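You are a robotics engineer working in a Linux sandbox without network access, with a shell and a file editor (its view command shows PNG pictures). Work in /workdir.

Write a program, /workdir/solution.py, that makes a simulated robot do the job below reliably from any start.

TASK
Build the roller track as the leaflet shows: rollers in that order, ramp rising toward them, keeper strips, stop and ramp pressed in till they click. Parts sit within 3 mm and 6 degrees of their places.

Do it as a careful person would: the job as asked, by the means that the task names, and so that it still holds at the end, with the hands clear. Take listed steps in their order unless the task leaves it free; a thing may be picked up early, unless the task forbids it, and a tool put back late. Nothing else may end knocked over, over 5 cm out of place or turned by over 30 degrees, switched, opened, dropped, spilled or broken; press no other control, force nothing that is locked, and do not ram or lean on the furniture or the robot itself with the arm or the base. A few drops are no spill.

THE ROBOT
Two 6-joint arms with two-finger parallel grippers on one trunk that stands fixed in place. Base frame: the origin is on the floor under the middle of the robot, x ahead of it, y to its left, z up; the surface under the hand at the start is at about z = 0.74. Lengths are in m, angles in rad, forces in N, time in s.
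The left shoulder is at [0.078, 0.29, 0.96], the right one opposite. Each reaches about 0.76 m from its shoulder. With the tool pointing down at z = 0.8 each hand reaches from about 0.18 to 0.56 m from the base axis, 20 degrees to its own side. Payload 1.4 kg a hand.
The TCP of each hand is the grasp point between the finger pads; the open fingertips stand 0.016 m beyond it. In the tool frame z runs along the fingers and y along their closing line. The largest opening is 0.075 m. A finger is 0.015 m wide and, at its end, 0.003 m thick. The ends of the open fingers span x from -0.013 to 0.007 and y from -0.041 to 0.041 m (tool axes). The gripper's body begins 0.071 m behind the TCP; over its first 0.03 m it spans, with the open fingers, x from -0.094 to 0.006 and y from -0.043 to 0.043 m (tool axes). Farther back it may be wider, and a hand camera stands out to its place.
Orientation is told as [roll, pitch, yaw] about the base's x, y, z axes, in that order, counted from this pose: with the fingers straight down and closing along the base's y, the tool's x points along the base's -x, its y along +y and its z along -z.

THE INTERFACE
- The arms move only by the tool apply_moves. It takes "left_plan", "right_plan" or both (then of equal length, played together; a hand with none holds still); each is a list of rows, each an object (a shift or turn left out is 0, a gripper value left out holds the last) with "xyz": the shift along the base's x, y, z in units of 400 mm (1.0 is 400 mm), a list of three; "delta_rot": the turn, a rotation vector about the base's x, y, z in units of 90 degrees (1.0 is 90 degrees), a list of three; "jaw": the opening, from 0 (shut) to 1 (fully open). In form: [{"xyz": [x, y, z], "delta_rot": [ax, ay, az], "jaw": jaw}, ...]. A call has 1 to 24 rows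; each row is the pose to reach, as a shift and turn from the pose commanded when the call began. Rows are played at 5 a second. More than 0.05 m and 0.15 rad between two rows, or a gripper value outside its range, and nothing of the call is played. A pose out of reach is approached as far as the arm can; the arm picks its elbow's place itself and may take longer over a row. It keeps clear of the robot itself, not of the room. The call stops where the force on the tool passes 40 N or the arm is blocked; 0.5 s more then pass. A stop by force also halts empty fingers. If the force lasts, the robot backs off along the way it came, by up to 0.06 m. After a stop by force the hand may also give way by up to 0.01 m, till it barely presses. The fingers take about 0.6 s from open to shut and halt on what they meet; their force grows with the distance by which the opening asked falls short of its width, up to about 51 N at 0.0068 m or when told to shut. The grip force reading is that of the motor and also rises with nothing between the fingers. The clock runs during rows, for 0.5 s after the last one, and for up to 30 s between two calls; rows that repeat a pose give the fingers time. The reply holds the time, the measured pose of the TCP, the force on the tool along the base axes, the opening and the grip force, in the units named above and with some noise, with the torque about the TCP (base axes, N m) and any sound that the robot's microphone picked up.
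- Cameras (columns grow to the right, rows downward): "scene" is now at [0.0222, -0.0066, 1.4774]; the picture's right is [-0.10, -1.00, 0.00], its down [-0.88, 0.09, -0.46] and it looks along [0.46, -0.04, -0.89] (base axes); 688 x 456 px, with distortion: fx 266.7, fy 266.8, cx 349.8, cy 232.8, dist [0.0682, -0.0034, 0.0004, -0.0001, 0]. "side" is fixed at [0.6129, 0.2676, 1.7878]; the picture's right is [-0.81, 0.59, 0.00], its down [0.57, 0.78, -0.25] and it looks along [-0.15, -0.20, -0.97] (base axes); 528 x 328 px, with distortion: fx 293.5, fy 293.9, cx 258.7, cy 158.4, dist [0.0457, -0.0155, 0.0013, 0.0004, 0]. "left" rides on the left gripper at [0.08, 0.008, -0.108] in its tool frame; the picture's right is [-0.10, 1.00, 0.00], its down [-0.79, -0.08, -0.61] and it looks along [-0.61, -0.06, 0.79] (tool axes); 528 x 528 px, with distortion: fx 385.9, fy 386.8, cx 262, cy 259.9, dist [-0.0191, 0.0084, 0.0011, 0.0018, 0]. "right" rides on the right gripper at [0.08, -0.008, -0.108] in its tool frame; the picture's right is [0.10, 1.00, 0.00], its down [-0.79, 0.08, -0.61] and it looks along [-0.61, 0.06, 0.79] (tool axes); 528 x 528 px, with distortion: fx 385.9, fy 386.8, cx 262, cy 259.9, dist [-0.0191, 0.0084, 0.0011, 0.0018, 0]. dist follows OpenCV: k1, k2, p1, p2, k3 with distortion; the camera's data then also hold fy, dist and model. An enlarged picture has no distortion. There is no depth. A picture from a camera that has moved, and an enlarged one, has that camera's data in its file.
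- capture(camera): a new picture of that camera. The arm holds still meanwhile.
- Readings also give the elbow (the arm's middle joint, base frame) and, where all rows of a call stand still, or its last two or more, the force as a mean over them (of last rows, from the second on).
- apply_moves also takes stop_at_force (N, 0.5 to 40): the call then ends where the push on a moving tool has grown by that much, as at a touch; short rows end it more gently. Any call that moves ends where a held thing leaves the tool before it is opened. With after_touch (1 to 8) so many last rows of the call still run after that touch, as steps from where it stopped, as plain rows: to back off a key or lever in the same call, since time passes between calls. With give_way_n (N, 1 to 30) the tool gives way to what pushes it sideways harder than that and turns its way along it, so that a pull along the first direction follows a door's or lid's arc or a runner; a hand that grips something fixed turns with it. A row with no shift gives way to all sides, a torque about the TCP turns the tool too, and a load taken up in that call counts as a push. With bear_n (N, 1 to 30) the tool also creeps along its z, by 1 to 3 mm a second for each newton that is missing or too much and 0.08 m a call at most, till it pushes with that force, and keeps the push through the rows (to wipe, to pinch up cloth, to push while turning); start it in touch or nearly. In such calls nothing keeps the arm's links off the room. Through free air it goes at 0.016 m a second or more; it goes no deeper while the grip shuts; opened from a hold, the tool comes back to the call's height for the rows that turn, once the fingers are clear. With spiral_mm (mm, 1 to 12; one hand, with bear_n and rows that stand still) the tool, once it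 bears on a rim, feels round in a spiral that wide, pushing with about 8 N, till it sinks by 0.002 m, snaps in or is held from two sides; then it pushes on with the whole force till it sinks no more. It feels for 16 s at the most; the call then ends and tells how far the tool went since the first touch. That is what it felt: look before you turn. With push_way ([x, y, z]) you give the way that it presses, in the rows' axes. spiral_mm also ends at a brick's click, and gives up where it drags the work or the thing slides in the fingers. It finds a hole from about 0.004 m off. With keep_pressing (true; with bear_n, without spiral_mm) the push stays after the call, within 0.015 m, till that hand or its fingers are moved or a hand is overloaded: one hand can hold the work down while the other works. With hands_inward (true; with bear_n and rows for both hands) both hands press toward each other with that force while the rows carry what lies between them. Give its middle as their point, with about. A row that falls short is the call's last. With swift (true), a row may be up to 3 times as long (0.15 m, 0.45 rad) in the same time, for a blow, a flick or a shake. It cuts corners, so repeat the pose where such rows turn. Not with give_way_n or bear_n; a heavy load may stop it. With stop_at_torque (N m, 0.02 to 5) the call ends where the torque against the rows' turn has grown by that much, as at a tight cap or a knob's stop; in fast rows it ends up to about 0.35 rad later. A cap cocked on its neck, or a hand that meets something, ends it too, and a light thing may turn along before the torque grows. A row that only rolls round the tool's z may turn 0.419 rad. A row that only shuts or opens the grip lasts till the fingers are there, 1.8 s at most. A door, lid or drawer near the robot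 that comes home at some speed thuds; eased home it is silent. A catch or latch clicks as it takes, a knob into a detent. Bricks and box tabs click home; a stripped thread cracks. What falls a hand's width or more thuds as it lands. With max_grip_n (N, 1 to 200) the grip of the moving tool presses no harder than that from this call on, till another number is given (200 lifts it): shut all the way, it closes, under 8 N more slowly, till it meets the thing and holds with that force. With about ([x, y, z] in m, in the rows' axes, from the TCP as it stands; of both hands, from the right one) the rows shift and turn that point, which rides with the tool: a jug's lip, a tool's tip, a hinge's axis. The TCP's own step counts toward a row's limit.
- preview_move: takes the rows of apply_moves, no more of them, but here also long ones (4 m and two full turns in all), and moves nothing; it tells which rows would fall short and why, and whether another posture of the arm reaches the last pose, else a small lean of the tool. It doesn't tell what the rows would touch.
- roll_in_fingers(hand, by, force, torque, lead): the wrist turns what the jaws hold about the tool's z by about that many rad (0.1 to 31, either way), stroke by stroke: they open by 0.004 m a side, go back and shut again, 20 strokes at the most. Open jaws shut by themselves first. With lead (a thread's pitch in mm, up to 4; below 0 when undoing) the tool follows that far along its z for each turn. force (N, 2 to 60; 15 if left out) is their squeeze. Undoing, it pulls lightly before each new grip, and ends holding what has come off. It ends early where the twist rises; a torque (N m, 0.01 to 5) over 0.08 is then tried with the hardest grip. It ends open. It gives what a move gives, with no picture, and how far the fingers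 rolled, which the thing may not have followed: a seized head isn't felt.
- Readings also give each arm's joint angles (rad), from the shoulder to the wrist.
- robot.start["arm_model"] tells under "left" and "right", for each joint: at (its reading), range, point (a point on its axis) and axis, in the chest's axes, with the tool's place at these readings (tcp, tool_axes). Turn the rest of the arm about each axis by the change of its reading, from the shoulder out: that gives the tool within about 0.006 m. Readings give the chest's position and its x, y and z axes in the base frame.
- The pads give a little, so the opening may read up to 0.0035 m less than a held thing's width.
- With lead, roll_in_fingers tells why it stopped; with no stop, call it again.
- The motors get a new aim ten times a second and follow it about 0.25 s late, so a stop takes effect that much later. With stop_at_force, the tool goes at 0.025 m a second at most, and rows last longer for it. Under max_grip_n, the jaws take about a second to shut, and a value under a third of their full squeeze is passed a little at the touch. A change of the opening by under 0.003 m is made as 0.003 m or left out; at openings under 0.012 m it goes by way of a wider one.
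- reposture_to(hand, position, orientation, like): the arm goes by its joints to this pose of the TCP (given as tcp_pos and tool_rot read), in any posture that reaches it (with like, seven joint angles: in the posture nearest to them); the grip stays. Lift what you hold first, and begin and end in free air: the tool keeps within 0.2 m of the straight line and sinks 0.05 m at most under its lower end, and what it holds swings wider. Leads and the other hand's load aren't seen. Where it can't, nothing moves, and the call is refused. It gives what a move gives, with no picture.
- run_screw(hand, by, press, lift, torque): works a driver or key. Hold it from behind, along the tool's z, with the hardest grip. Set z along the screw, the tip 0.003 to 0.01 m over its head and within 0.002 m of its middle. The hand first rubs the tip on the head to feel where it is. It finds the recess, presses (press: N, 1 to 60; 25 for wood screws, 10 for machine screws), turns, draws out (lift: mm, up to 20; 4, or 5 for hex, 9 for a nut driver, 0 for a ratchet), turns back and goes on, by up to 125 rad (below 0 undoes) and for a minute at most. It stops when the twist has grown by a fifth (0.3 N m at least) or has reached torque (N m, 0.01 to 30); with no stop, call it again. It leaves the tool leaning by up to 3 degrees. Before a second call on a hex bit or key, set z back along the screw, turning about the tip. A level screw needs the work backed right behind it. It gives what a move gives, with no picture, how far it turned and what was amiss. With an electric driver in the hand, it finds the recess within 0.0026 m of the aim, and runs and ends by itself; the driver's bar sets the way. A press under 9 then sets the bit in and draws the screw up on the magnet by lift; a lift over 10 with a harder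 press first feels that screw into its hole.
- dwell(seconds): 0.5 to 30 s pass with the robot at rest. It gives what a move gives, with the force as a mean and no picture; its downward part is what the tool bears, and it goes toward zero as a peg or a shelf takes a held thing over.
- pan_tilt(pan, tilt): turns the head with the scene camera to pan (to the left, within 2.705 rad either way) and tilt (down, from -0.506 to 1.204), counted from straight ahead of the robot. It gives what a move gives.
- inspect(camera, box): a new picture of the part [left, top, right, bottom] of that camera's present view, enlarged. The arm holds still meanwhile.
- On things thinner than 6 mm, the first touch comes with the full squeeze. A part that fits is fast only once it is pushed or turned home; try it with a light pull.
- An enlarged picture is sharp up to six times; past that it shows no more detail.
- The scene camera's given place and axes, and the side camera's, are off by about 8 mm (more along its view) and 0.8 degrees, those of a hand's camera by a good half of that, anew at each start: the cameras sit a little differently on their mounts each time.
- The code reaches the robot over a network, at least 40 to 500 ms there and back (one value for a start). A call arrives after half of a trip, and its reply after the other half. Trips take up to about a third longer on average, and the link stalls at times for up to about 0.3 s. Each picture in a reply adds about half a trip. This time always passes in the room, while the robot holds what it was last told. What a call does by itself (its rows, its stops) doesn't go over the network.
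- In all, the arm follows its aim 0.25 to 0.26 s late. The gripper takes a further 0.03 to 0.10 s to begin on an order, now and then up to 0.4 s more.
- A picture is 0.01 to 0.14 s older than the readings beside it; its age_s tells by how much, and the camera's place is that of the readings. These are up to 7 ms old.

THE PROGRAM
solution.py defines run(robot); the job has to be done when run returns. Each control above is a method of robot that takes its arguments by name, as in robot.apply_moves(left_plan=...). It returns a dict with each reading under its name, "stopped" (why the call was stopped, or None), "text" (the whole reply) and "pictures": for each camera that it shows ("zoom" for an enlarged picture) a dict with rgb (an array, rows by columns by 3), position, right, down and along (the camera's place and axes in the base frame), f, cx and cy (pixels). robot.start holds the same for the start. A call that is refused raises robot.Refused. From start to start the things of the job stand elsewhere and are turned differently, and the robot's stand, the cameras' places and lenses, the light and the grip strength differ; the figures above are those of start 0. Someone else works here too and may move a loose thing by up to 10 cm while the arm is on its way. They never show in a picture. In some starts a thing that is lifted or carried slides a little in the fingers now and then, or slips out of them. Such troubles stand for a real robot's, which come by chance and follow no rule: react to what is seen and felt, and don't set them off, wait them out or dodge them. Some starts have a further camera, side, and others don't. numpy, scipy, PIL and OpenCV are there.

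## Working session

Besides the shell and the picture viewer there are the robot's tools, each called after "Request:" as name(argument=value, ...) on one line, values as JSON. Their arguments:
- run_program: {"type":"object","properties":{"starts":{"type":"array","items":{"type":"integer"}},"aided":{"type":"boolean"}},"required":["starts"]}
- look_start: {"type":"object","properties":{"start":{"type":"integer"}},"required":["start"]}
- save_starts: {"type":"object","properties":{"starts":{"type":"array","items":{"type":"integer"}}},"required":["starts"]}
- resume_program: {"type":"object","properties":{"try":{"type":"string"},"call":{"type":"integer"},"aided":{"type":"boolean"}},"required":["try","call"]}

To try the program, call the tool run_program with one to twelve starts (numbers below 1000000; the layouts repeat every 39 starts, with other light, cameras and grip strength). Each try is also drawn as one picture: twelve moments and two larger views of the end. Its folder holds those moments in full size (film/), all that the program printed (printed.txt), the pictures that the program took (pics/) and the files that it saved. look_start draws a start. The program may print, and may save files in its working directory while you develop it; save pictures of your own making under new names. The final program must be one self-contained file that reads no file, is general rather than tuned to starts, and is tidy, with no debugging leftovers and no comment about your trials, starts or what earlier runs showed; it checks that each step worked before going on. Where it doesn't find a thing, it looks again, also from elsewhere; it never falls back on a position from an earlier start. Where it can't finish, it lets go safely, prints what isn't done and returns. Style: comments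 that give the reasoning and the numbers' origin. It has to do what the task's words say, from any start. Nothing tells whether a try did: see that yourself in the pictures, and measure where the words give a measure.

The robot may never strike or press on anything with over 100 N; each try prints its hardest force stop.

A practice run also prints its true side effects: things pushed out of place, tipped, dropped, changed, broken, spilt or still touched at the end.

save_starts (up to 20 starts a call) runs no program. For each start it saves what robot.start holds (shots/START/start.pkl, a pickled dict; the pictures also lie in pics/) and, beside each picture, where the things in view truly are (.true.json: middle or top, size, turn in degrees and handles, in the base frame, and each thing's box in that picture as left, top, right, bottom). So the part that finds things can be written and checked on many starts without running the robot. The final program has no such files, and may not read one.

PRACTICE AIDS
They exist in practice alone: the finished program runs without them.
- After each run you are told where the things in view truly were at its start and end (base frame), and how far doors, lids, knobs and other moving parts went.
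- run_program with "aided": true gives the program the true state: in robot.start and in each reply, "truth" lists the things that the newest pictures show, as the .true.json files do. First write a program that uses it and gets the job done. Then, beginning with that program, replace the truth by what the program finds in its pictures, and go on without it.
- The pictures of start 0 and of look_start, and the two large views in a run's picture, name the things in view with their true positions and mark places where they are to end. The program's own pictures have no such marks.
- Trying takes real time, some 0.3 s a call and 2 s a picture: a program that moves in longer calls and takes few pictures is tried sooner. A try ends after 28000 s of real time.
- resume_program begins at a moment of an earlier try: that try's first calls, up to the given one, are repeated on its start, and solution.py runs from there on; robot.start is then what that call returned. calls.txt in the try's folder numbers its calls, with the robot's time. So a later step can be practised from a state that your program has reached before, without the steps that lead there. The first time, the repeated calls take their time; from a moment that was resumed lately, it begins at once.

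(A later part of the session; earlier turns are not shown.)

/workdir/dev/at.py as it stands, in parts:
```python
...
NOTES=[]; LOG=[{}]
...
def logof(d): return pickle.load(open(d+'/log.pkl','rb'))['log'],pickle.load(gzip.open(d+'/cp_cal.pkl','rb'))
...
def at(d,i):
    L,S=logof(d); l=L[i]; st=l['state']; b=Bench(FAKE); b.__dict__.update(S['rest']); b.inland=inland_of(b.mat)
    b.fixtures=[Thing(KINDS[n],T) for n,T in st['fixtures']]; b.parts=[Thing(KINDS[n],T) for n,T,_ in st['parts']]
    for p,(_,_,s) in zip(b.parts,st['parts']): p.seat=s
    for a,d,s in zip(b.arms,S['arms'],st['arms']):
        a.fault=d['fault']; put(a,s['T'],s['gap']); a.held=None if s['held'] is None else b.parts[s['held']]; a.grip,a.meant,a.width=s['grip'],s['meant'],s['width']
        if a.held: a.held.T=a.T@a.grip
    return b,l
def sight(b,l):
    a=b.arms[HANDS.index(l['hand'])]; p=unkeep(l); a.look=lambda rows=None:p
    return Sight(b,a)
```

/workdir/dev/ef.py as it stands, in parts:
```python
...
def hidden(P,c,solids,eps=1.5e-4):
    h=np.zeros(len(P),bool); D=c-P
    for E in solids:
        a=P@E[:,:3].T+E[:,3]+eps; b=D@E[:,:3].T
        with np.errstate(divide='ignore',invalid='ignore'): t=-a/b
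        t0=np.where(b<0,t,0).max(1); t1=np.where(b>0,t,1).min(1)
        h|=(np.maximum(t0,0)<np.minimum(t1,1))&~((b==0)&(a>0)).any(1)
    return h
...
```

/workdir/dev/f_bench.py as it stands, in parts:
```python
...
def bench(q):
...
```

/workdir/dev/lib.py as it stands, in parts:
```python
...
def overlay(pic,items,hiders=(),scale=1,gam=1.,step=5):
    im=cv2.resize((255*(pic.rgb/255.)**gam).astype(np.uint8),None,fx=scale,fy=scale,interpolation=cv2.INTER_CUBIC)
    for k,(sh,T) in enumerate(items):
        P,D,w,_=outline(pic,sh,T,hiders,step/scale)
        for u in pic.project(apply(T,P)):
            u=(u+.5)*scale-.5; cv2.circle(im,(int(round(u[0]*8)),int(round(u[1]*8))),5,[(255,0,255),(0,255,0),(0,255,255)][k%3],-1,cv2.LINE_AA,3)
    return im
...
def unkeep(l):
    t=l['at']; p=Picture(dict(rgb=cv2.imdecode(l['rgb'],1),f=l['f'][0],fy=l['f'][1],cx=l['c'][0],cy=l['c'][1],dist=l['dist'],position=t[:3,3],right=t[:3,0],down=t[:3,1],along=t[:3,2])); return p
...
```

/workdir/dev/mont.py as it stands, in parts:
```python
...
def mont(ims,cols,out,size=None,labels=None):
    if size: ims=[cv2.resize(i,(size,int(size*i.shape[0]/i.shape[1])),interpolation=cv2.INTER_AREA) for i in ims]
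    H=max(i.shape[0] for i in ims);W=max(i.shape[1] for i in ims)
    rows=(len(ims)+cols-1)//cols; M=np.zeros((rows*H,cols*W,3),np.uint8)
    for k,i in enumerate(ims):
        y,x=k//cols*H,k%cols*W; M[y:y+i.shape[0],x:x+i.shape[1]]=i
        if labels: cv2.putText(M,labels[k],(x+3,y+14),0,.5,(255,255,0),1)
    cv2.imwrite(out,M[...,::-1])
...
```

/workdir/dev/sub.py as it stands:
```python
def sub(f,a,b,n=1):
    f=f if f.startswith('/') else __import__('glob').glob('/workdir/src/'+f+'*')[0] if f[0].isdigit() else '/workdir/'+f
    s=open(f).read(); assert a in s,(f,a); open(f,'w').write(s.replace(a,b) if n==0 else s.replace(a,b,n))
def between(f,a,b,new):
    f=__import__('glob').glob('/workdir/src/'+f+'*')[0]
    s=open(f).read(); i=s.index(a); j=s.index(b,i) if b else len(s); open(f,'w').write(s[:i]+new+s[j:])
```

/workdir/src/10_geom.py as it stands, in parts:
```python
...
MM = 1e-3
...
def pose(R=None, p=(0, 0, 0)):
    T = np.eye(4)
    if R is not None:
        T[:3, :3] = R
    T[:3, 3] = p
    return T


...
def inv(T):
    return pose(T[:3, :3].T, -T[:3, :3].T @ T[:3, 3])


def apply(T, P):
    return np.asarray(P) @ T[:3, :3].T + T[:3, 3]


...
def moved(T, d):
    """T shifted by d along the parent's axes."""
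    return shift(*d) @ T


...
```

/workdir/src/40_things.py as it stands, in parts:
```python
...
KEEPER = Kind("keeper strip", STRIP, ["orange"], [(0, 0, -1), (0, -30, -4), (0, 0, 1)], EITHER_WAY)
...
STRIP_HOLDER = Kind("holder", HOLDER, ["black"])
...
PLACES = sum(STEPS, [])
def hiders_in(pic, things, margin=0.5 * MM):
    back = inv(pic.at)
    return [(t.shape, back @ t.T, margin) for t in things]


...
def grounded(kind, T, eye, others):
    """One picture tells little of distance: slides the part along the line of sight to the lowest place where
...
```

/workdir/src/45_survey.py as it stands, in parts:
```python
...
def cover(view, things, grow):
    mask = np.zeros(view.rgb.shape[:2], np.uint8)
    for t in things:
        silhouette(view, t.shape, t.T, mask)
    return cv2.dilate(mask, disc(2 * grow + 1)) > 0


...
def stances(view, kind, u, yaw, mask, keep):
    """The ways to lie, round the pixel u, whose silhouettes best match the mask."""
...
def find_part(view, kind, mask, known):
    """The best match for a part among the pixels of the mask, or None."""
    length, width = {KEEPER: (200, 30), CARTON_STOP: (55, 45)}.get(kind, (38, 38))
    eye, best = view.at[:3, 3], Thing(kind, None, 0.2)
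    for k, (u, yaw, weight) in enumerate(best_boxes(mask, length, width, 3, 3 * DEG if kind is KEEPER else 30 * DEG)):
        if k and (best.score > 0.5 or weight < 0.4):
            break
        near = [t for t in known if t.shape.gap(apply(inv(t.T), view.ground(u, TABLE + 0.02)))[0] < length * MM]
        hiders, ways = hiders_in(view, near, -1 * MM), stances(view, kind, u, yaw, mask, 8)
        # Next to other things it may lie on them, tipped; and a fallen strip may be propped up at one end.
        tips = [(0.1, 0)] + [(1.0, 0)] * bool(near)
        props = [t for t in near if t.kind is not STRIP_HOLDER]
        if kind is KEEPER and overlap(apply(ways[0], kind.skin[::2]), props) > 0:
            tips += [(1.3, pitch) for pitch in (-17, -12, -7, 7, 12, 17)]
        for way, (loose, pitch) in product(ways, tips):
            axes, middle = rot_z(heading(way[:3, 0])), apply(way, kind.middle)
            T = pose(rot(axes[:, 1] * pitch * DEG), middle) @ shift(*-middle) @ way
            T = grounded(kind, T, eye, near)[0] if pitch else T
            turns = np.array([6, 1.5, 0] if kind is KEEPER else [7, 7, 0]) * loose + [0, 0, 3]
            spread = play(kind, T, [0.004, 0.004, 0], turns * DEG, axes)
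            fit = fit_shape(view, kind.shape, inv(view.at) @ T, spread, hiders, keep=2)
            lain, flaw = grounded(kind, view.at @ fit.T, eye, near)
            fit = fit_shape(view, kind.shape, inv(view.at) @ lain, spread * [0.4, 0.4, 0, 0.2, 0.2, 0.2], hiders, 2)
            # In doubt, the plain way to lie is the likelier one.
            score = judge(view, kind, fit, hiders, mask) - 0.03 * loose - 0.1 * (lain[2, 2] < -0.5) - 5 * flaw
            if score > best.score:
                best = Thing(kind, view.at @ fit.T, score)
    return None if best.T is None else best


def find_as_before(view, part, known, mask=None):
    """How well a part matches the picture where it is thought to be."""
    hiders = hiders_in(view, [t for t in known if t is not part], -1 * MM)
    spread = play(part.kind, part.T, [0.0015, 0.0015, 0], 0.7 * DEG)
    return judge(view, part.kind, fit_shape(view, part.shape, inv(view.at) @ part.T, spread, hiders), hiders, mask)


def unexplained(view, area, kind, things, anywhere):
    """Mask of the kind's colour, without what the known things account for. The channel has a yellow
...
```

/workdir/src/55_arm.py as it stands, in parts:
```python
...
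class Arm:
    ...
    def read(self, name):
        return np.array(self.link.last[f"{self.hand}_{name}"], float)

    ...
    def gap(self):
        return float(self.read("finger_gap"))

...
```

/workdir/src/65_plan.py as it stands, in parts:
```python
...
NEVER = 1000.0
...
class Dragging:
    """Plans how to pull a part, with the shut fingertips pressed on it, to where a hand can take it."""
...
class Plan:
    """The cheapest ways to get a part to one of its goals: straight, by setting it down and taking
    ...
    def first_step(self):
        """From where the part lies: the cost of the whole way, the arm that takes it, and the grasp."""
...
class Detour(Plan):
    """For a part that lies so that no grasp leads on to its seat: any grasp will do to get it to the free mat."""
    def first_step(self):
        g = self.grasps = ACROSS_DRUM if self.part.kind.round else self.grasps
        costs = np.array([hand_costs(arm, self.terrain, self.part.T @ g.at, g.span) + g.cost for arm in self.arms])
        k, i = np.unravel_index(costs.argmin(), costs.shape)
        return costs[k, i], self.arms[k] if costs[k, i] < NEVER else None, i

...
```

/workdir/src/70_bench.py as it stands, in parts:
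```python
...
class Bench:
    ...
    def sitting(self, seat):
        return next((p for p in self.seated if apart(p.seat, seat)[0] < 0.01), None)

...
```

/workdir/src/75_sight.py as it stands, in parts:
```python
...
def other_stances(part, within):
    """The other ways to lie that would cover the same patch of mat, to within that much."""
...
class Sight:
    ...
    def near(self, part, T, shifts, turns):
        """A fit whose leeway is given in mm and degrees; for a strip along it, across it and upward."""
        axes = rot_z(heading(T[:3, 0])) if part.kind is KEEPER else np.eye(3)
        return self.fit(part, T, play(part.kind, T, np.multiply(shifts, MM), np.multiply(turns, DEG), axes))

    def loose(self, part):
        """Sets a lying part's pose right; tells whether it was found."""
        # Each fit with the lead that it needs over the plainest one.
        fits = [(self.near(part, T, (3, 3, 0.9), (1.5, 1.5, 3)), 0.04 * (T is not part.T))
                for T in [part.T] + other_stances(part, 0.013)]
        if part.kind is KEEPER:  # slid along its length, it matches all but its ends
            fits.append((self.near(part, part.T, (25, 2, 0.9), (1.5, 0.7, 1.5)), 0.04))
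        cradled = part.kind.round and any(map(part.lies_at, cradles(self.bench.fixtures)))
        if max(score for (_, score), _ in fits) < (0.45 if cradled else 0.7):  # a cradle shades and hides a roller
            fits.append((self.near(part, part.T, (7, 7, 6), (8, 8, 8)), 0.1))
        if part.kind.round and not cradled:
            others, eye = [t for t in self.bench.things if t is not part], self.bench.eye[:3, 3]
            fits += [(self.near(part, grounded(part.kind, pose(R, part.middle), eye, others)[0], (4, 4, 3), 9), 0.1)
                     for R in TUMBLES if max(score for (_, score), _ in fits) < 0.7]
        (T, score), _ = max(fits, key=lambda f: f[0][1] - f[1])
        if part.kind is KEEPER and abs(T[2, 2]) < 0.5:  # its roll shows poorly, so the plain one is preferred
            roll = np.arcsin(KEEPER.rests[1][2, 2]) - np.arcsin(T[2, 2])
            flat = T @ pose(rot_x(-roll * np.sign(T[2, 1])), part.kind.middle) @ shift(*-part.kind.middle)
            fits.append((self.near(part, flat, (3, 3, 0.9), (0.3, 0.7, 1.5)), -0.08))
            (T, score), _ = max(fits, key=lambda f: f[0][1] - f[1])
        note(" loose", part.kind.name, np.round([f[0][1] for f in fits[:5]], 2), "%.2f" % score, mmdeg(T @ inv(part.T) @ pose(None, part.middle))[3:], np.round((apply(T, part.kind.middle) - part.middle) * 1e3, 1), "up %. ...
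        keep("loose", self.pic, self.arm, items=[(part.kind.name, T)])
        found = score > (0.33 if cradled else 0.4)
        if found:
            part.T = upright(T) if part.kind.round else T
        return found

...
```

View /tmp/m.png

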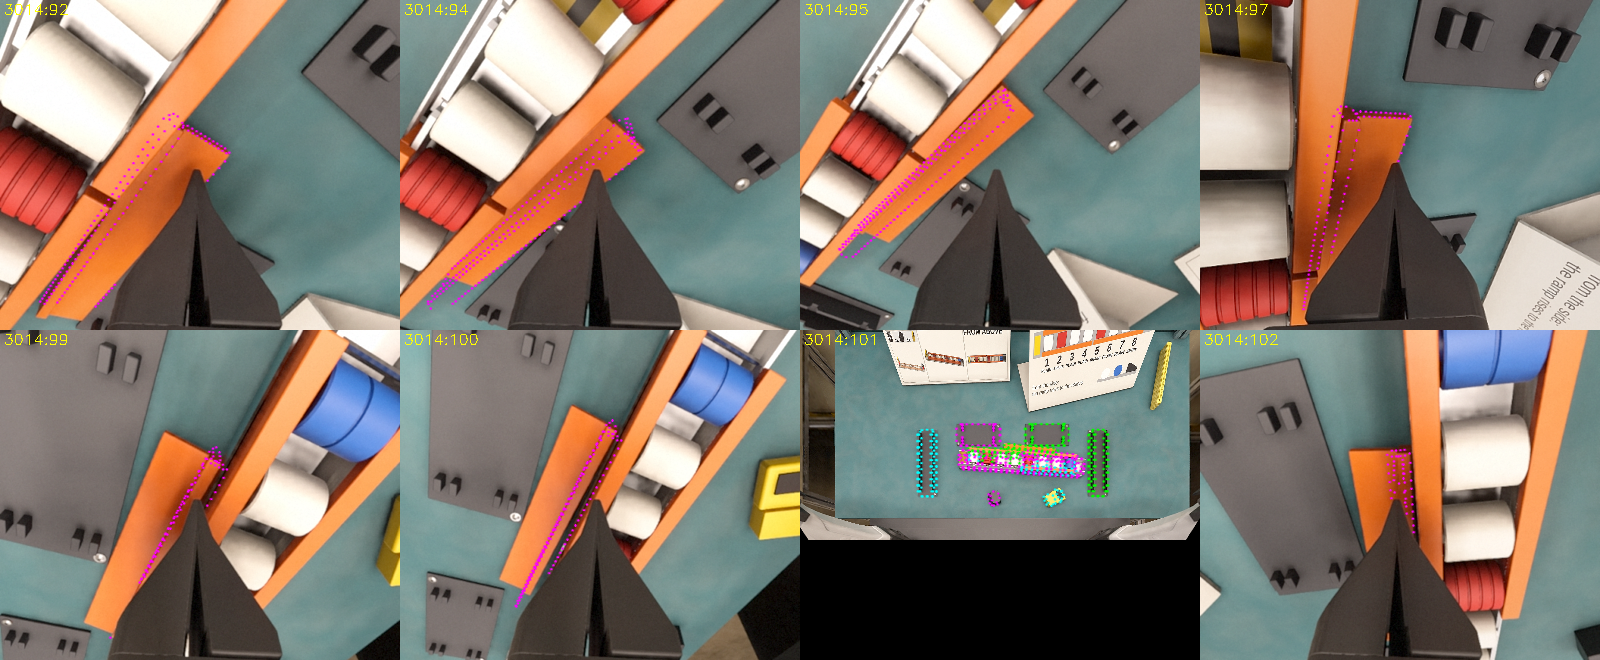

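```bash
cd /workdir; sed -n 437,490p runs/053_start3014/notes.txt | cut -c1-250; grep -n "def unkeep" -A14 dev/lib.py; sed -n 1,180p src/40_things.py
```

```text
 drag depth 0 18 3.2
drag keeper strip right [ 0.452 -0.232  0.768] [ 0.  0. -1.] [ 0.023 -0.01   0.   ]
  settle right 0 [-0.2 -0.1  0.2] 0.23
 loose keeper strip [0.92 0.67 0.89 0.55] 0.92 [2.8 0.4 0.1] [ 1.2  1.2 -0.5] up -0.7
   #90 loose call 610
   pulled [ 18. -11.  -1.] [-5.6  0.6  6.3]
   pulled [ 23. -13.  -1.] [-3.8 -0.3  4. ]
 channel again [0.77 0.77 0.61 0.56] [ 0.3 -1.4  0.   0.   0.   0.3]
 review [('blu*', 0.86), ('red*', 0.78), ('red*', 0.75), ('whi*', 0.8), ('whi*', 0.8), ('whi*', 0.79), ('whi*', 0.74), ('whi*', 0.74), ('kee*', 0.9), ('kee*', 0.66), ('kee*', 0.8), ('kee+', 0.89), ('sto', 0.79), ('ram', 0.93)]
   #91 view call 624
 drag depth 0 13 3.3
drag keeper strip right [ 0.462 -0.065  0.763] [ 0.  0. -1.] [0.017 0.042 0.   ]
  settle right 1 [-1.3 -0.5 -0.2] 0.21
 loose keeper strip [0.87 0.54 0.87 0.87] 0.87 [ 0.1 -2.2 -0.2] [-0.9  0.4 -0.6] up 7.6
   #92 loose call 630
   pulled [16. 43. -1.] [-4.1 -3.5  3.3]
 channel again [0.77 0.77 0.6  0.56] [ 0.4 -1.4  0.   0.   0.   0.3]
 review [('blu*', 0.86), ('red*', 0.78), ('red*', 0.75), ('whi*', 0.8), ('whi*', 0.8), ('whi*', 0.79), ('whi*', 0.74), ('whi*', 0.74), ('kee*', 0.9), ('kee*', 0.66), ('kee*', 0.8), ('kee+', 0.58), ('sto', 0.78), ('ram', 0.94)]
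   #93 view call 644
 drag depth 0 23 2.3
drag keeper strip right [ 0.455 -0.031  0.794] [ 0.  0. -1.] [0.025 0.    0.   ]
  settle right 0 [-0.1 -0.4  1.2] 0.18
 loose keeper strip [ 0.34  0.27  0.34 -0.2 ] 0.34 [-1.7 -0.9 -1. ] [ 3.1  6.7 -0.1] up 87.9
   #94 loose call 649
  settle right 0 [-0.7 -0.1  0. ] 0.50
 loose keeper strip [-0.23 -0.38 -0.33 -0.2 ] -0.23 [-1.9 -0.4 -1.4] [-6.  -0.4  0.1] up 88.0
   #95 loose call 651
TROUBLE the keeper strip is not where it was
 channel again [0.77 0.77 0.61 0.57] [ 0.4 -1.4  0.   0.   0.   0.3]
 review [('blu*', 0.86), ('red*', 0.78), ('red*', 0.75), ('whi*', 0.8), ('whi*', 0.8), ('whi*', 0.79), ('whi*', 0.74), ('whi*', 0.74), ('kee*', 0.9), ('kee*', 0.66), ('kee*', 0.8), ('kee+', 0.8), ('sto', 0.79), ('ram', 0.93)]
   #96 view call 662
 drag depth 0 34 3.4
drag keeper strip left [ 0.467 -0.035  0.765] [ 0.33 -0.08 -0.94] [0.025 0.    0.   ]
  settle left 0 [-0.2  0.4 -1.9] 0.27
 loose keeper strip [0.91 0.45 0.87 0.89] 0.89 [-0.9  1.1 -0.1] [ 0.8 -0.7 -0.9] up 7.9
   #97 loose call 667
   pulled [18. -3. -6.] [-7.  3.  6.]
   pulled [22. -3. -6.] [-7.3  3.3  4.9]
   pulled [26. -4. -6.] [-8.5  3.9  5.1]
 channel again [0.77 0.77 0.6  0.56] [ 0.4 -1.4  0.   0.  -0.   0.3]
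 review [('blu*', 0.86), ('red*', 0.78), ('red*', 0.75), ('whi*', 0.8), ('whi*', 0.8), ('whi*', 0.79), ('whi*', 0.74), ('whi*', 0.74), ('kee*', 0.9), ('kee*', 0.66), ('kee*', 0.8), ('kee+', 0.58), ('sto', 0.79), ('ram', 0.93)]
   #98 view call 683
 drag depth 0 21 2.3
drag keeper strip right [ 0.438 -0.202  0.794] [ 0.  0. -1.] [ 0.023 -0.01   0.   ]
  settle right 0 [-0.   0.2  2. ] 0.27
 loose keeper strip [-0.01 -0.03 -0.03  0.11] 0.11 [ 5.4  4.8 -0.7] [-5.7  3.  -8.3] up 82.9
   #99 loose call 688
  settle right 0 [-0.7 -0.3  0.6] 0.19
 loose keeper strip [ 0.2  -0.02  0.16  0.21] 0.20 [0.2 2.4 0. ] [-4.6  0.4 -0.1] up 87.8
   #100 loose call 690
TROUBLE the keeper strip is not where it was
 channel again [0.77 0.77 0.6  0.56] [ 0.4 -1.4  0.  -0.   0.   0.3]
 review [('blu*', 0.86), ('red*', 0.78), ('red*', 0.75), ('whi*', 0.8), ('whi*', 0.8), ('whi*', 0.79), ('whi*', 0.74), ('whi*', 0.74), ('kee*', 0.9), ('kee*', 0.66), ('kee*', 0.8), ('kee', 0.61), ('sto', 0.79), ('ram', 0.94)]
   #101 view call 701
16:def unkeep(l):
17-    t=l['at']; p=Picture(dict(rgb=cv2.imdecode(l['rgb'],1),f=l['f'][0],fy=l['f'][1],cx=l['c'][0],cy=l['c'][1],dist=l['dist'],position=t[:3,3],right=t[:3,0],down=t[:3,1],along=t[:3,2])); return p
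18-KINDS={k.name:k for k in list(ROLLERS.values())+[KEEPER,CARTON_STOP,ENTRY_RAMP,TRACK,ROLLER_RACK,STRIP_HOLDER]}

# ---------------------------------------------------------------- the things on the bench

def resting(shape, down):
    """Pose of a shape that lies on the plane z = 0 with its direction `down` downward, centred."""
    down = unit(down)
    axis = np.cross(down, -UP)
    R = rot(unit(axis) * np.arccos(-down[2])) if norm(axis) > 1e-6 else rot_x(np.pi * (down[2] > 0))
    P = shape.hull @ R.T
    return pose(R, -np.r_[(P.min(0) + P.max(0))[:2] / 2, P[:, 2].min()])


class Kind:
    """downs: the directions in the part's frame that can point down when it rests.
    twins: the turns that leave it looking the same."""

    def __init__(self, name, shape, paints, downs=((0, 0, -1),), twins=(np.eye(4),)):
        self.name, self.shape, self.paints, self.twins = name, shape, paints, twins
        self.rests = [resting(shape, d) for d in downs]
        self.middle = (shape.hull.min(0) + shape.hull.max(0)) / 2
        self.skin = shape.skin(0.003)
        self.round = shape is ROLLER


# A fallen roller lies flat, or propped up on something, or askew on its axle's end (4 mm over 14 mm).
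TUMBLES = [rot_z(yaw * DEG) @ rot_x(tilt * DEG) for tilt, step in ((0, 30), (28, 30), (52, 60), (74, 60))
           for yaw in range(0, 360 if tilt else 180, step)]
HALF_TURN = pose(rot_z(np.pi))
EITHER_WAY = (np.eye(4), HALF_TURN)
SPINS = [way @ pose(rot_y(a * DEG)) for way in EITHER_WAY for a in range(-40, 41, 10)]
ROLLERS = {paints[0]: Kind(paints[0] + " roller", ROLLER, paints, twins=SPINS)
           for paints in (["blue"], ["red"], ["white", "shaded white"])}
# A lying strip rests on its head's side and its web's edge: 4 mm over 30 mm.
KEEPER = Kind("keeper strip", STRIP, ["orange"], [(0, 0, -1), (0, -30, -4), (0, 0, 1)], EITHER_WAY)
CARTON_STOP = Kind("stop", STOP, ["yellow", "black"], [(0, 0, -1), (1, 0, 0.03), (0, 1, -0.1), (0, 0, 1)], EITHER_WAY)
ENTRY_RAMP = Kind("ramp", RAMP, ["black"], [(0, 0, -1), (-1, 0, 0), (1, 0, 0), (0, 1, 0), (0, -1, 0), (11.3, 0, 29.2)])
TRACK = Kind("channel", CHANNEL, ["white"])
ROLLER_RACK = Kind("rack", RACK, ["black"])
STRIP_HOLDER = Kind("holder", HOLDER, ["black"])


class Thing:
    """A thing and its pose in the base frame. seat: its place in the channel's frame, once there.
    fast: it has been pressed home."""

    def __init__(self, kind, T, score=0.0):
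        self.kind, self.shape, self.T, self.score = kind, kind.shape, T, score
        self.seat, self.fast = None, False
        self.trail = []  # the poses that it was dragged from

    @property
    def middle(self):
        return apply(self.T, self.kind.middle)

    def lies_at(self, T):
        """Whether it has that pose, as far as one picture can tell."""
        if self.kind.round:
            return norm(self.middle - T[:3, 3]) < 0.004 and norm(np.cross(self.T[:3, 1], T[:3, 1])) < 6 * DEG
        return (norm(self.middle - apply(T, self.kind.middle)) < 0.006
                and min(apart(self.T, T @ twin)[1] for twin in self.kind.twins) < 8 * DEG)


def notch(colour, k):
    return ROLLERS[colour], shift(NOTCHES[k] * MM, 0, 25 * MM)


# The leaflet's steps: the kinds of parts with their seats. The notches count from the stop's end.
STEPS = [[notch("blue", 7), notch("red", 1), notch("red", 4)],
         [notch("white", k) for k in (0, 2, 3, 5, 6)],
         [(KEEPER, shift(x * MM, y * MM, 3 * MM)) for x in (-103, 103) for y in (-28, 28)],
         [(CARTON_STOP, shift(-225 * MM, 0, 3 * MM))],
         [(ENTRY_RAMP, shift(222 * MM, 0, 3 * MM))]]
PLACES = sum(STEPS, [])


def hiders_in(pic, things, margin=0.5 * MM):
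    back = inv(pic.at)
    return [(t.shape, back @ t.T, margin) for t in things]


def unhidden(pic, C, hiders):
    """Those of the points C (camera's frame) that show in the picture."""
    C = C[(C[:, 2] > 0.03) & pic.inside(pic.project(C), 1)]
    for other, at, margin in hiders:
        back = inv(at)
        C = C[~other.hides(apply(back, C), back[:3, 3], margin + 0.5 * MM)]
    return C


def painted(pic, kind, T, hiders):
    """The share of what shows of a part at T (camera's frame) that has its colour, and how much shows."""
    P = kind.skin[::3]
    P = P[~kind.shape.hides(P, inv(T)[:3, 3], -0.3 * MM)]
    C = unhidden(pic, apply(T, P), hiders)
    if len(C) < 8:
        return 0.0, 0.0
    u = pic.project(C)
    u = np.round(u + unit(pic.project(apply(T, kind.middle)) - u) * 1.5).astype(int).clip(0, pic.size - 1)
    hit = np.any([pic.paint(p)[u[:, 1], u[:, 0]] for p in kind.paints], axis=0)
    return float(hit.mean()), len(C) / len(P)


DRUM = np.array([rot_y(a * DEG) @ [0.018, y * MM, 0] for a in range(0, 360, 8) for y in range(-14, 15, 2)])


def sleek(pic, kind, T, hiders):
    """From 0 to 1, how well a white roller stands out. The white channel has lines and streaks enough for a
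    roller's outline almost anywhere; but there the outline is faint in places, or other edges cross the drum."""
    if kind is not ROLLERS["white"]:
        return 1.0
    P = DRUM[(unit(DRUM * [1, 0, 1]) * unit(inv(T)[:3, 3] - DRUM)).sum(1) > 0.6]
    drum = unhidden(pic, apply(T, P), [(shape, at, margin + 2.5 * MM) for shape, at, margin in hiders])
    rim = apply(T, outline(pic, ROLLER, T, hiders)[0])
    crossed = pic.detail(drum) > 0.9
    faint = pic.detail(rim) < 0.3
    return float(np.exp(-2.5 * (crossed.sum() + 1) / (len(drum) + 10) - 1.5 * faint.sum() / (len(rim) + 1)))


def play(kind, T, shift_sd, turn_sd, axes=np.eye(3), pivot=None):
    """Spread for a part at T that may be off along and about `axes`, turning about its middle or the pivot."""
    frame = pose(T[:3, :3].T @ axes, kind.middle if pivot is None else apply(inv(T), pivot))
    spread = adjoint(frame) * np.r_[np.broadcast_to(shift_sd, 3), np.broadcast_to(turn_sd, 3)]
    if kind.round:
        spread[4] = 0  # a roller's spin doesn't show
    return spread


def silhouette(pic, shape, T, canvas, value=1):
    """Paint a shape at T (base frame) into a canvas of the picture's size."""
    for V in shape.corners:
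        u = np.round(pic.pixels(apply(T, V)) * 8).astype(np.int32)
        cv2.fillConvexPoly(canvas, cv2.convexHull(u), value, shift=3)
    return canvas


def cradles(things):
    """The poses in which racks and channel can hold a roller."""
    seats = {ROLLER_RACK: RACK_SEATS, TRACK: [(x, 0, 25) for x in NOTCHES]}
    return [t.T @ shift(*np.multiply(p, MM)) for t in things for p in seats.get(t.kind, ())]


def upright(T):
    """A roller's pose with the spin that brings its z axis highest; its grasps count from there."""
    return T @ pose(rot_y(np.arctan2(T[2, 0], T[2, 2])))


def overlap(P, things):
    """How deep each set of points P (..., n, 3) reaches into the things."""
    depth = np.zeros(P.shape[:-2])
    for t in things:
        Q = apply(inv(t.T), P)
        near = np.all((Q > t.shape.hull.min(0)) & (Q < t.shape.hull.max(0)), axis=-1)
        gaps = np.zeros(near.shape)
        gaps[near] = t.shape.gap(Q[near])
        depth = np.maximum(depth, -gaps.min(-1))
    return depth


def grounded(kind, T, eye, others):
    """One picture tells little of distance: slides the part along the line of sight to the lowest place where
    it lies on the mat or on the other things. Gives that pose, and by how much it is still against nature."""
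    middle = apply(T, kind.middle)
    ray = (eye - middle) / (eye - middle)[2]
    if kind.round:
        for seat in cradles(others):
            off = middle + ray * (seat[2, 3] - middle[2]) - seat[:3, 3]
            if norm(off) < 0.006 and abs(T[:3, 1] @ seat[:3, 1]) > 0.98:
                return seat, 0.0
    if kind is KEEPER and T[2, 2] > 0.97:
        for slot in [t.T @ pose(rot_z(np.pi / 2), (x * MM, 0, 4 * MM))
                     for t in others if t.kind is STRIP_HOLDER for x in HOLDER_SLOTS]:
            along, across, _ = apply(inv(slot), T[:3, 3] + ray * (slot[2, 3] - T[2, 3]))
            if abs(across) < 0.004 and abs(along) < 0.035 and abs(T[:3, 0] @ slot[:3, 1]) < 0.05:
                return slot @ shift(along, 0, 0), 0.0
    P = apply(T, kind.skin)
    lifts = TABLE - P[:, 2].min() + np.arange(0, 0.05, 0.001)
    depth = overlap(P[::2] + lifts[:, None, None] * ray, others)
    # An overlap of 1 mm is within the error of the poses. A strip can't hang in the air at both ends for long.
    k = np.argmin(lifts + 15 * np.maximum(depth - MM, 0) + 2 * depth)
    return moved(T, ray * lifts[k]), 4 * max(depth[k] - 0.002, 0) + 0.5 * (lifts[k] - lifts[0])
```

```bash
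cd /workdir; cat > /tmp/e.py <<'E'
exec(open('/workdir/dev/sub.py').read())
sub('75','''        if part.kind.round and not cradled:
            others, eye = [t for t in self.bench.things if t is not part], self.bench.eye[:3, 3]
            fits += [(self.near(part, grounded(part.kind, pose(R, part.middle), eye, others)[0], (4, 4, 3), 9), 0.1)
                     for R in TUMBLES if max(score for (_, score), _ in fits) < 0.7]
''','''        # The scene camera may have mistaken how it lies, above all where it is half hidden.
        others, eye = [t for t in self.bench.things if t is not part], self.bench.eye[:3, 3]
        if part.kind.round and not cradled:
            fits += [(self.near(part, grounded(part.kind, pose(R, part.middle), eye, others)[0], (4, 4, 3), 9), 0.1)
                     for R in TUMBLES if max(score for (_, score), _ in fits) < 0.7]
        elif max(score for (_, score), _ in fits) < 0.55:
            for T in other_stances(part, 0.04):
                T = moved(T, part.middle - apply(T, part.kind.middle))
                fits.append((self.near(part, grounded(part.kind, T, eye, others)[0], (6, 6, 1.5), (3, 2, 3)), 0.1))
''')
E
python3 /tmp/e.py; cat > /tmp/t3.py <<'E'
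exec(open('/workdir/dev/at.py').read())
import time
d='/workdir/runs/053_start3014'
L,S=logof(d)
ims=[]
true=None
for i in (94,95,99,100,102,103,105,106):
    if L[i]['tag']!='loose': print(i,L[i]['tag']); continue
    b,l=at(d,i)
    p=[p for p in b.parts if p.kind is KEEPER and p.seat is None][0]
    s=sight(b,l); t=time.time(); ok=s.loose(p); print(i,ok,'%.1fs'%(time.time()-t),NOTES[-1][:150], np.round(p.middle,3))
    ims.append(overlay(s.pic,[(p.shape,inv(s.pic.at)@p.T)],[],scale=400/s.pic.size[0],gam=.75,step=5)[:330])
    if i in(100,95):
        for j in ((98,101) if i==100 else (93,96)):
            v=unkeep(L[j]); things=b.fixtures+b.seated
            mask=unexplained(v,b.area,KEEPER,things,False)
            print('   view',j,'true pose scores %.2f'%find_as_before(v,p,things,mask), 'found %.2f'%find_part(v,KEEPER,mask,things).score)
mont(ims,4,'/tmp/m.png')
E
python3 /tmp/t3.py
```

```text
94 True 1.2s  loose keeper strip [ 0.34  0.27  0.34 -0.2   0.49] 0.66 [ 117.8  -12.8 -135.5] [  8.2   0.4 -16.3] up 7.9 [ 0.455 -0.116  0.743]
95 True 1.1s  loose keeper strip [-0.23 -0.38 -0.33 -0.2   0.56] 0.75 [ 118.4  -13.1 -134.7] [  6.7   5.1 -13.2] up 7.2 [ 0.453 -0.111  0.746]
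   view 93 true pose scores 0.83 found 0.58
   view 96 true pose scores 0.84 found 0.80
99 True 1.1s  loose keeper strip [-0.01 -0.03 -0.03  0.11  0.91] 0.91 [ -8.1 -81.9  -0.5] [  8.4   1.3 -14. ] up 7.5 [ 0.455 -0.115  0.745]
100 True 1.1s  loose keeper strip [ 0.2  -0.02  0.16  0.21  0.85] 0.87 [ -8.  -81.8  -0.2] [  8.1   3.2 -15.6] up 7.5 [ 0.455 -0.114  0.743]
   view 98 true pose scores 0.89 found 0.58
   view 101 true pose scores 0.89 found 0.60
102 True 0.9s  loose keeper strip [-0.13  0.09 -0.13  0.    0.73] 0.74 [ -7.7 -81.9  -0.8] [ 10.    2.8 -17.3] up 7.5 [ 0.456 -0.114  0.742]
103 True 0.9s  loose keeper strip [0.07 0.02 0.07 0.03 0.68] 0.68 [ -5.6 -81.8  -2. ] [  9.7   3.2 -16.8] up 7.8 [ 0.456 -0.114  0.742]
105 True 1.1s  loose keeper strip [ 0.18 -0.22  0.29 -0.59  0.93] 0.93 [ -7.8 -81.9  -0.4] [  7.6   1.1 -12.2] up 7.4 [ 0.454 -0.116  0.747]
106 True 0.9s  loose keeper strip [0.16 0.07 0.32 0.26 0.97] 0.97 [ -8.2 -81.9  -0.3] [  7.2   2.  -11.5] up 7.4 [ 0.454 -0.115  0.748]
```

View /tmp/m.png

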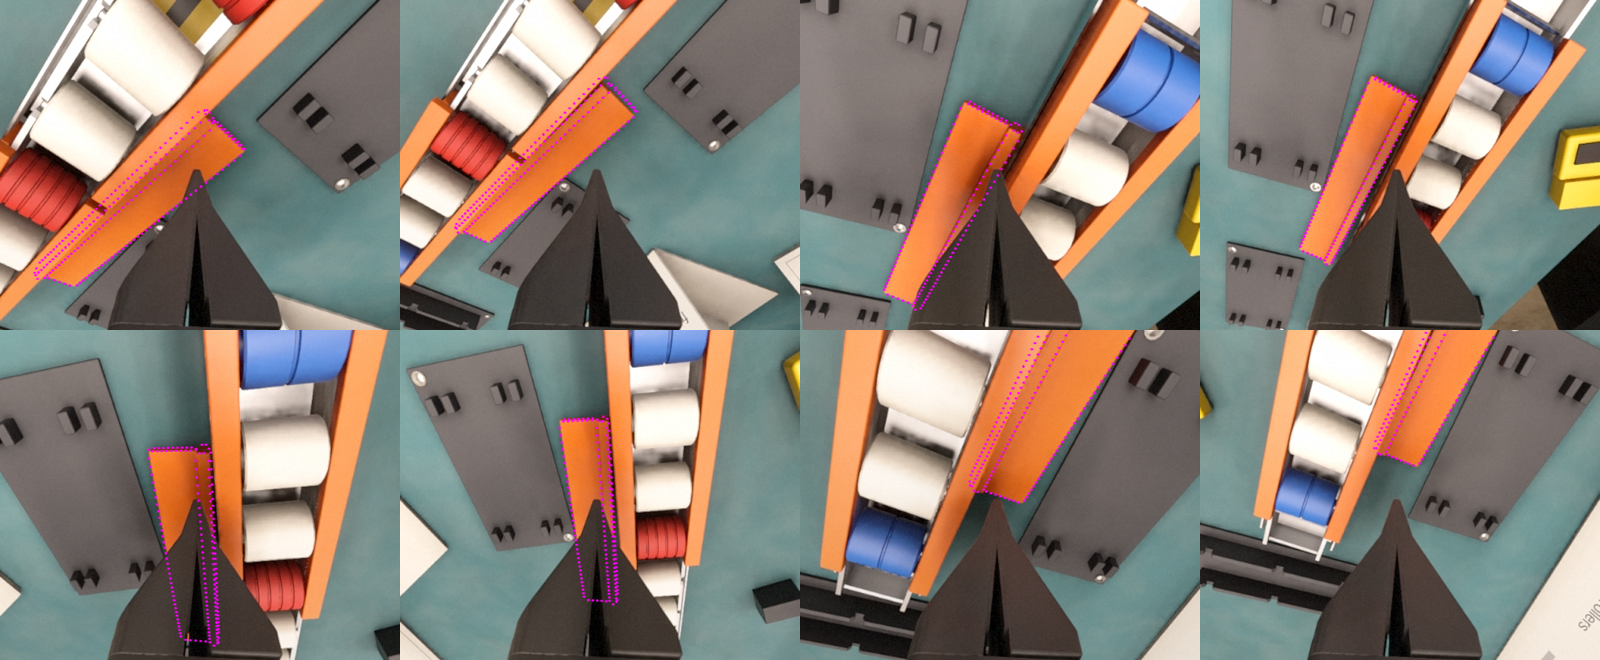

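```bash
cd /workdir; cat > /tmp/e.py <<'E'
exec(open('/workdir/dev/sub.py').read())
sub('45','''        hiders, ways = hiders_in(view, near, -1 * MM), stances(view, kind, u, yaw, mask, 8)
        # Next to other things it may lie on them, tipped; and a fallen strip may be propped up at one end.
        tips = [(0.1, 0)] + [(1.0, 0)] * bool(near)
        props = [t for t in near if t.kind is not STRIP_HOLDER]
''','''        props = [t for t in near if t.kind is not STRIP_HOLDER]
        # A strip may lie half hidden behind them; there the colour counts neither for it nor against it.
        hidden = 0.45 * cover(view, props, 1) * (kind is KEEPER)
        hiders, ways = hiders_in(view, near, -1 * MM), stances(view, kind, u, yaw, np.maximum(mask, hidden), 8)
        # Next to other things it may lie on them, tipped; and a fallen strip may be propped up at one end.
        tips = [(0.1, 0)] + [(1.0, 0)] * bool(near)
''')
E
python3 /tmp/e.py; cat > /tmp/t4.py <<'E'
exec(open('/workdir/dev/at.py').read())
import time
d='/workdir/runs/053_start3014'
L,S=logof(d)
for j in [i for i,l in enumerate(L) if l['tag']=='view'][4:16]:
    b,l=at(d,j-1) if 'state' in L[j-1] else (None,None)
    if b is None: continue
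    v=unkeep(L[j]); things=b.fixtures+b.seated
    mask=unexplained(v,b.area,KEEPER,things,False)
    p=find_part(v,KEEPER,mask,things)
    print(j,'%.2f'%p.score,np.round(p.middle,3),np.round(p.T[:3,2],2))
E
python3 /tmp/t4.py; head -30 dev/t_survey.py; head -30 dev/t_dropped2.py
```

```text
65 0.62 [ 0.557 -0.359  0.748] [0.99 0.07 0.12]
73 0.63 [ 0.557 -0.359  0.748] [0.99 0.07 0.12]
91 0.88 [ 0.457 -0.151  0.746] [-0.99 -0.    0.17]
93 0.88 [ 0.455 -0.116  0.745] [-0.99  0.1   0.13]
96 0.88 [ 0.455 -0.116  0.745] [-0.99  0.1   0.13]
98 0.87 [ 0.455 -0.116  0.745] [-0.99  0.1   0.13]
101 0.88 [ 0.455 -0.116  0.745] [-0.99  0.1   0.13]
104 0.88 [ 0.455 -0.116  0.745] [-0.99  0.1   0.13]
107 0.88 [ 0.455 -0.116  0.745] [-0.99  0.1   0.13]
109 0.87 [ 0.455 -0.116  0.745] [-0.99  0.1   0.13]
111 0.88 [ 0.455 -0.116  0.745] [-0.99  0.1   0.13]
114 0.88 [ 0.455 -0.116  0.745] [-0.99  0.1   0.13]
exec(open('/workdir/dev/layouts.py').read().split("if __name__")[0])
ALL=[KEEPER]*4+[ROLLERS['blue']]+[ROLLERS['red']]*2+[ROLLERS['white']]*5+[CARTON_STOP,ENTRY_RAMP]
NM={'track channel':'channel','plain roller':'white roller','brake roller':'red roller','entry roller':'blue roller','keeper strip':'keeper strip','carton stop':'stop','entry ramp':'ramp'}
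ims=[]
for s in [int(a) for a in sys.argv[1:]]:
    L=pickle.load(open(f'runs/009_start{s}/log.pkl','rb')); t0=time.time()
    view=top_view([Picture(l['pic']) for l in L[:7]]); area,cards=bench_area(view); t1=time.time()
    fx=find_fixtures(view,area); t2=time.time(); parts=find_parts(view,area,ALL,fx); t3=time.time()
    print('== start',s,'t %.1f %.1f %.1f'%(t1-t0,t2-t1,t3-t2),'cards',len(cards),'fix',[(round(float(t.score),2)) for t in fx],'parts',len(parts))
    tr=[t for t in things(s) if t['name'] in NM]; pairs=[]
    for t in [fx[0]]+parts:
        c=[u for u in tr if NM[u['name']]==t.kind.name]
        if c:
            u=min(c,key=lambda u:norm(t.middle-u['centre']))
            if norm(t.middle-u['centre'])<.05: pairs.append((t,u)); continue
        print('   unmatched',t.kind.name,t.middle,round(t.score,2))
    A=np.array([t.middle for t,u in pairs]);B=np.array([u['centre'] for t,u in pairs]); a=(A-A.mean(0))[:,:2]@[1,1j]; b=(B-B.mean(0))[:,:2]@[1,1j]; ang=np.angle((b*a.conj()).sum())
    E=(A-A.mean(0))@rot_z(ang).T-(B-B.mean(0)); E[:,2]=A[:,2]-B[:,2]
    for (t,u),e in zip(pairs,E):
        tilt=np.degrees(np.arccos(t.T[2,2])); 
        if norm(e)>.0022 or t.score<.4 or (not t.kind.round and abs(tilt-u['tilt'])>3): print('   %-13s sc %.2f err'%(t.kind.name,t.score),np.round(e*1e3,1),'tilt %.0f/%d'%(tilt,u['tilt']),'xaxis',np.round(t.T[:3,0],2),'yaw %.0f/%d'%(np.degrees(heading(t.T[:3,1])+ang)-90 if t.kind is not KEEPER else np.degrees(heading(t.T[:3,0])+ang),u['yaw']))
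    im=overlay(view,[(t.shape,inv(view.at)@t.T) for t in fx+parts],gam=.7,step=4); im[area==0]//=2; ims.append(im[:,150:1450])
mont(ims,2 if len(ims)>2 else 1,'/tmp/m.png',800 if len(ims)>2 else None)
_n=__name__; __name__='x'; exec(open('/workdir/dev/t_dropped.py').read()); import time
ims=[]
for d,i in cases('038',[int(a) for a in sys.argv[1:]]):
    b,l=at(d,i); L,_=logof(d); p=unkeep(l); prev=[x for x in L[:i] if x['tag']=='view'][-1]
    tr=[t for t in l['truth'] if 'keeper' in t['name']]; old=[t for t in prev['truth'] if 'keeper' in t['name']]
    loose=[q for q in b.parts if q.kind is KEEPER and q.seat is None]; t0=time.time()
    S=find_parts(p,b.area,[KEEPER]*len(loose),b.fixtures+b.seated)
    q=max(S,key=lambda q:min(norm(q.middle-t['centre']) for t in old)); T=q.T; t=min(tr,key=lambda t:norm(q.middle-t['centre']))
    im=crop(p,overlay(p,[(STRIP,inv(p.at)@T)],step=7),q.middle); tag='%s:%d'%(d.split('start')[1],i)
    cv2.putText(im,tag,(2,14),0,.5,(255,255,0),1); ims.append(im)
    print(tag,len(S)-len(loose),np.round((q.middle-t['centre'])*1e3),'tilt',t['tilt'],'vs %.0f'%(np.arccos(T[2,2])/DEG),'pitch %.0f score %.2f %.0fs'%(np.arcsin(T[2,0])/DEG,q.score,time.time()-t0))
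ims+=[np.zeros_like(ims[0])]*(-len(ims)%6); cv2.imwrite('/tmp/m.png',np.vstack([np.hstack(ims[k:k+6]) for k in range(0,len(ims),6)])[...,::-1])
```

```bash
cd /workdir; cat > /tmp/t5.py <<'E'
exec(open('/workdir/dev/at.py').read())
import time
d='/workdir/runs/053_start3014'
L,S=logof(d)
for i in (90,92,100):
    b,l=at(d,i)
    p=[p for p in b.parts if p.kind is KEEPER and p.seat is None][0]
    sight(b,l).loose(p)
    seat=[s for k,s in PLACES if k is KEEPER and not b.sitting(s)][0]
    print(i,np.round(p.middle,3),np.round(p.T[:3,0],2),'direct',Plan(b,p,seat).first_step()[0],'detour',Detour(b,p,seat).first_step()[0])
    for t in b.things:
        if t is not p:
            g=t.shape.gap(apply(inv(t.T)@p.T,p.kind.skin)).min()
            if g<0.01: print('    near',t.kind.name,'%.1f'%(g*1e3))
    for k in range(4):
        NOTES.clear(); t=time.time(); dr=Dragging(b,p,seat)
        print('  %.1fs'%(time.time()-t),'%.1f'%dr.cost,NOTES)
        if not dr.way: break
        arm,T,pull,end=dr.way
        print('  ',arm.hand,np.round(T[:3,3],3),np.round(T[:3,2],2),np.round(pull,3),np.round(end[:3,3],3),np.round(end[:3,0],2))
        p.trail=p.trail+[p.T]; p.T=end
        for t in b.things:
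            if t is not p:
                g=t.shape.gap(apply(inv(t.T)@p.T,p.kind.skin)).min()
                if g<0.005: print('      near',t.kind.name,'%.1f'%(g*1e3))
        c=Plan(b,p,seat).first_step()[0]
        if c<NEVER: print('   then direct %.1f'%c); break
E
python3 /tmp/t5.py; grep -n "HOLDER" -B1 -A8 src/25_parts.py | sed -n 1,40p
```

```text
90 [ 0.456 -0.145  0.748] [-0.1  -0.99 -0.04] direct 1000.0 detour 1000.0
    near channel 3.9
    near holder 1.3
    near keeper strip 7.3
  0.7s 5.5 [' drag depth 0 7 5.5']
   right [ 0.453 -0.23   0.763] [ 0.  0. -1.] [ 0.  -0.1  0. ] [ 0.472 -0.246  0.748] [-0.06 -1.   -0.04]
      near rack 2.5
      near holder 2.5
   then direct 9.3
92 [ 0.456 -0.15   0.745] [-0. -1. -0.] direct 1000.0 detour 1000.0
    near channel -1.2
    near holder 1.1
    near keeper strip 2.2
    near keeper strip 4.7
  0.8s 3.5 [' drag depth 0 9 3.5']
   right [ 0.461 -0.235  0.763] [ 0.  0. -1.] [ 0.  -0.1  0. ] [ 0.475 -0.25   0.743] [-0. -1. -0.]
      near rack -1.8
      near holder 1.2
   then direct 7.7
100 [ 0.455 -0.114  0.743] [-0.1  -0.99 -0.01] direct 1000.0 detour 1000.0172908802577
    near channel -0.5
    near holder 0.7
    near keeper strip 6.1
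    near keeper strip 2.9
  0.9s 3.3 [' drag depth 0 11 3.3']
   left [ 0.469 -0.029  0.763] [ 0.15 -0.31 -0.94] [0.025 0.    0.   ] [ 0.487 -0.115  0.741] [-0.23 -0.97 -0.01]
      near channel -0.3
      near holder -1.0
      near keeper strip 3.1
   then direct 8.0
87-RACK_SEATS = [(x, 0, 23) for x in (-99, -33, 33, 99)]
88:HOLDER_SLOTS = (-25, 25)
89-
90-
91-def make_rack(full):
92-    """The rollers lie across it."""
93-    s = Shape()
94-    s.body(box(-130, 130, -36.1, 36.1, 0, 4), 0.8, 0.2)
95-    for k in (1, -1):
96-        s.body(box(-115, 115, 22 * k, 27 * k, 4, 26), 0.0, 0.3)
--
104-    s.body(box(-42.2, 42.2, -85.3, 85.3, 0, 4), 0.8, 0.2)
105:    for x in HOLDER_SLOTS:
106-        for j, k in ((1, 1), (1, -1), (-1, 1), (-1, -1)):
107-            s.body(box(x + 3.4 * j, x + 8.8 * j, 54 * k, 66 * k, 4, 15.5), 0.7, 0.4)
108-    return s.done()
109-
110-
111-CHANNEL, ROLLER, STRIP, STOP, RAMP = make_channel(), make_roller(), make_strip(), make_stop(), make_ramp()
112:RACK, FULL_RACK, HOLDER = make_rack(False), make_rack(True), make_holder()
113-
114-# A finger's sections in the tool frame: z, x from, x to, y from, y to (y from the pad's plane).
115-FINGER = [(15.8, -7, 5.7, 0, 2.7), (-12.5, -30.6, 7, 0.8, 6.6), (-34, -56, 8.1, 1.8, 14.4),
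116-          (-48, -95, 8.7, 2.4, 23), (-71, -95, 9.3, 2.8, 23)]
117-TIP = FINGER[0][0] * MM
118-FULL_GAP = 0.075
119-
120-
```

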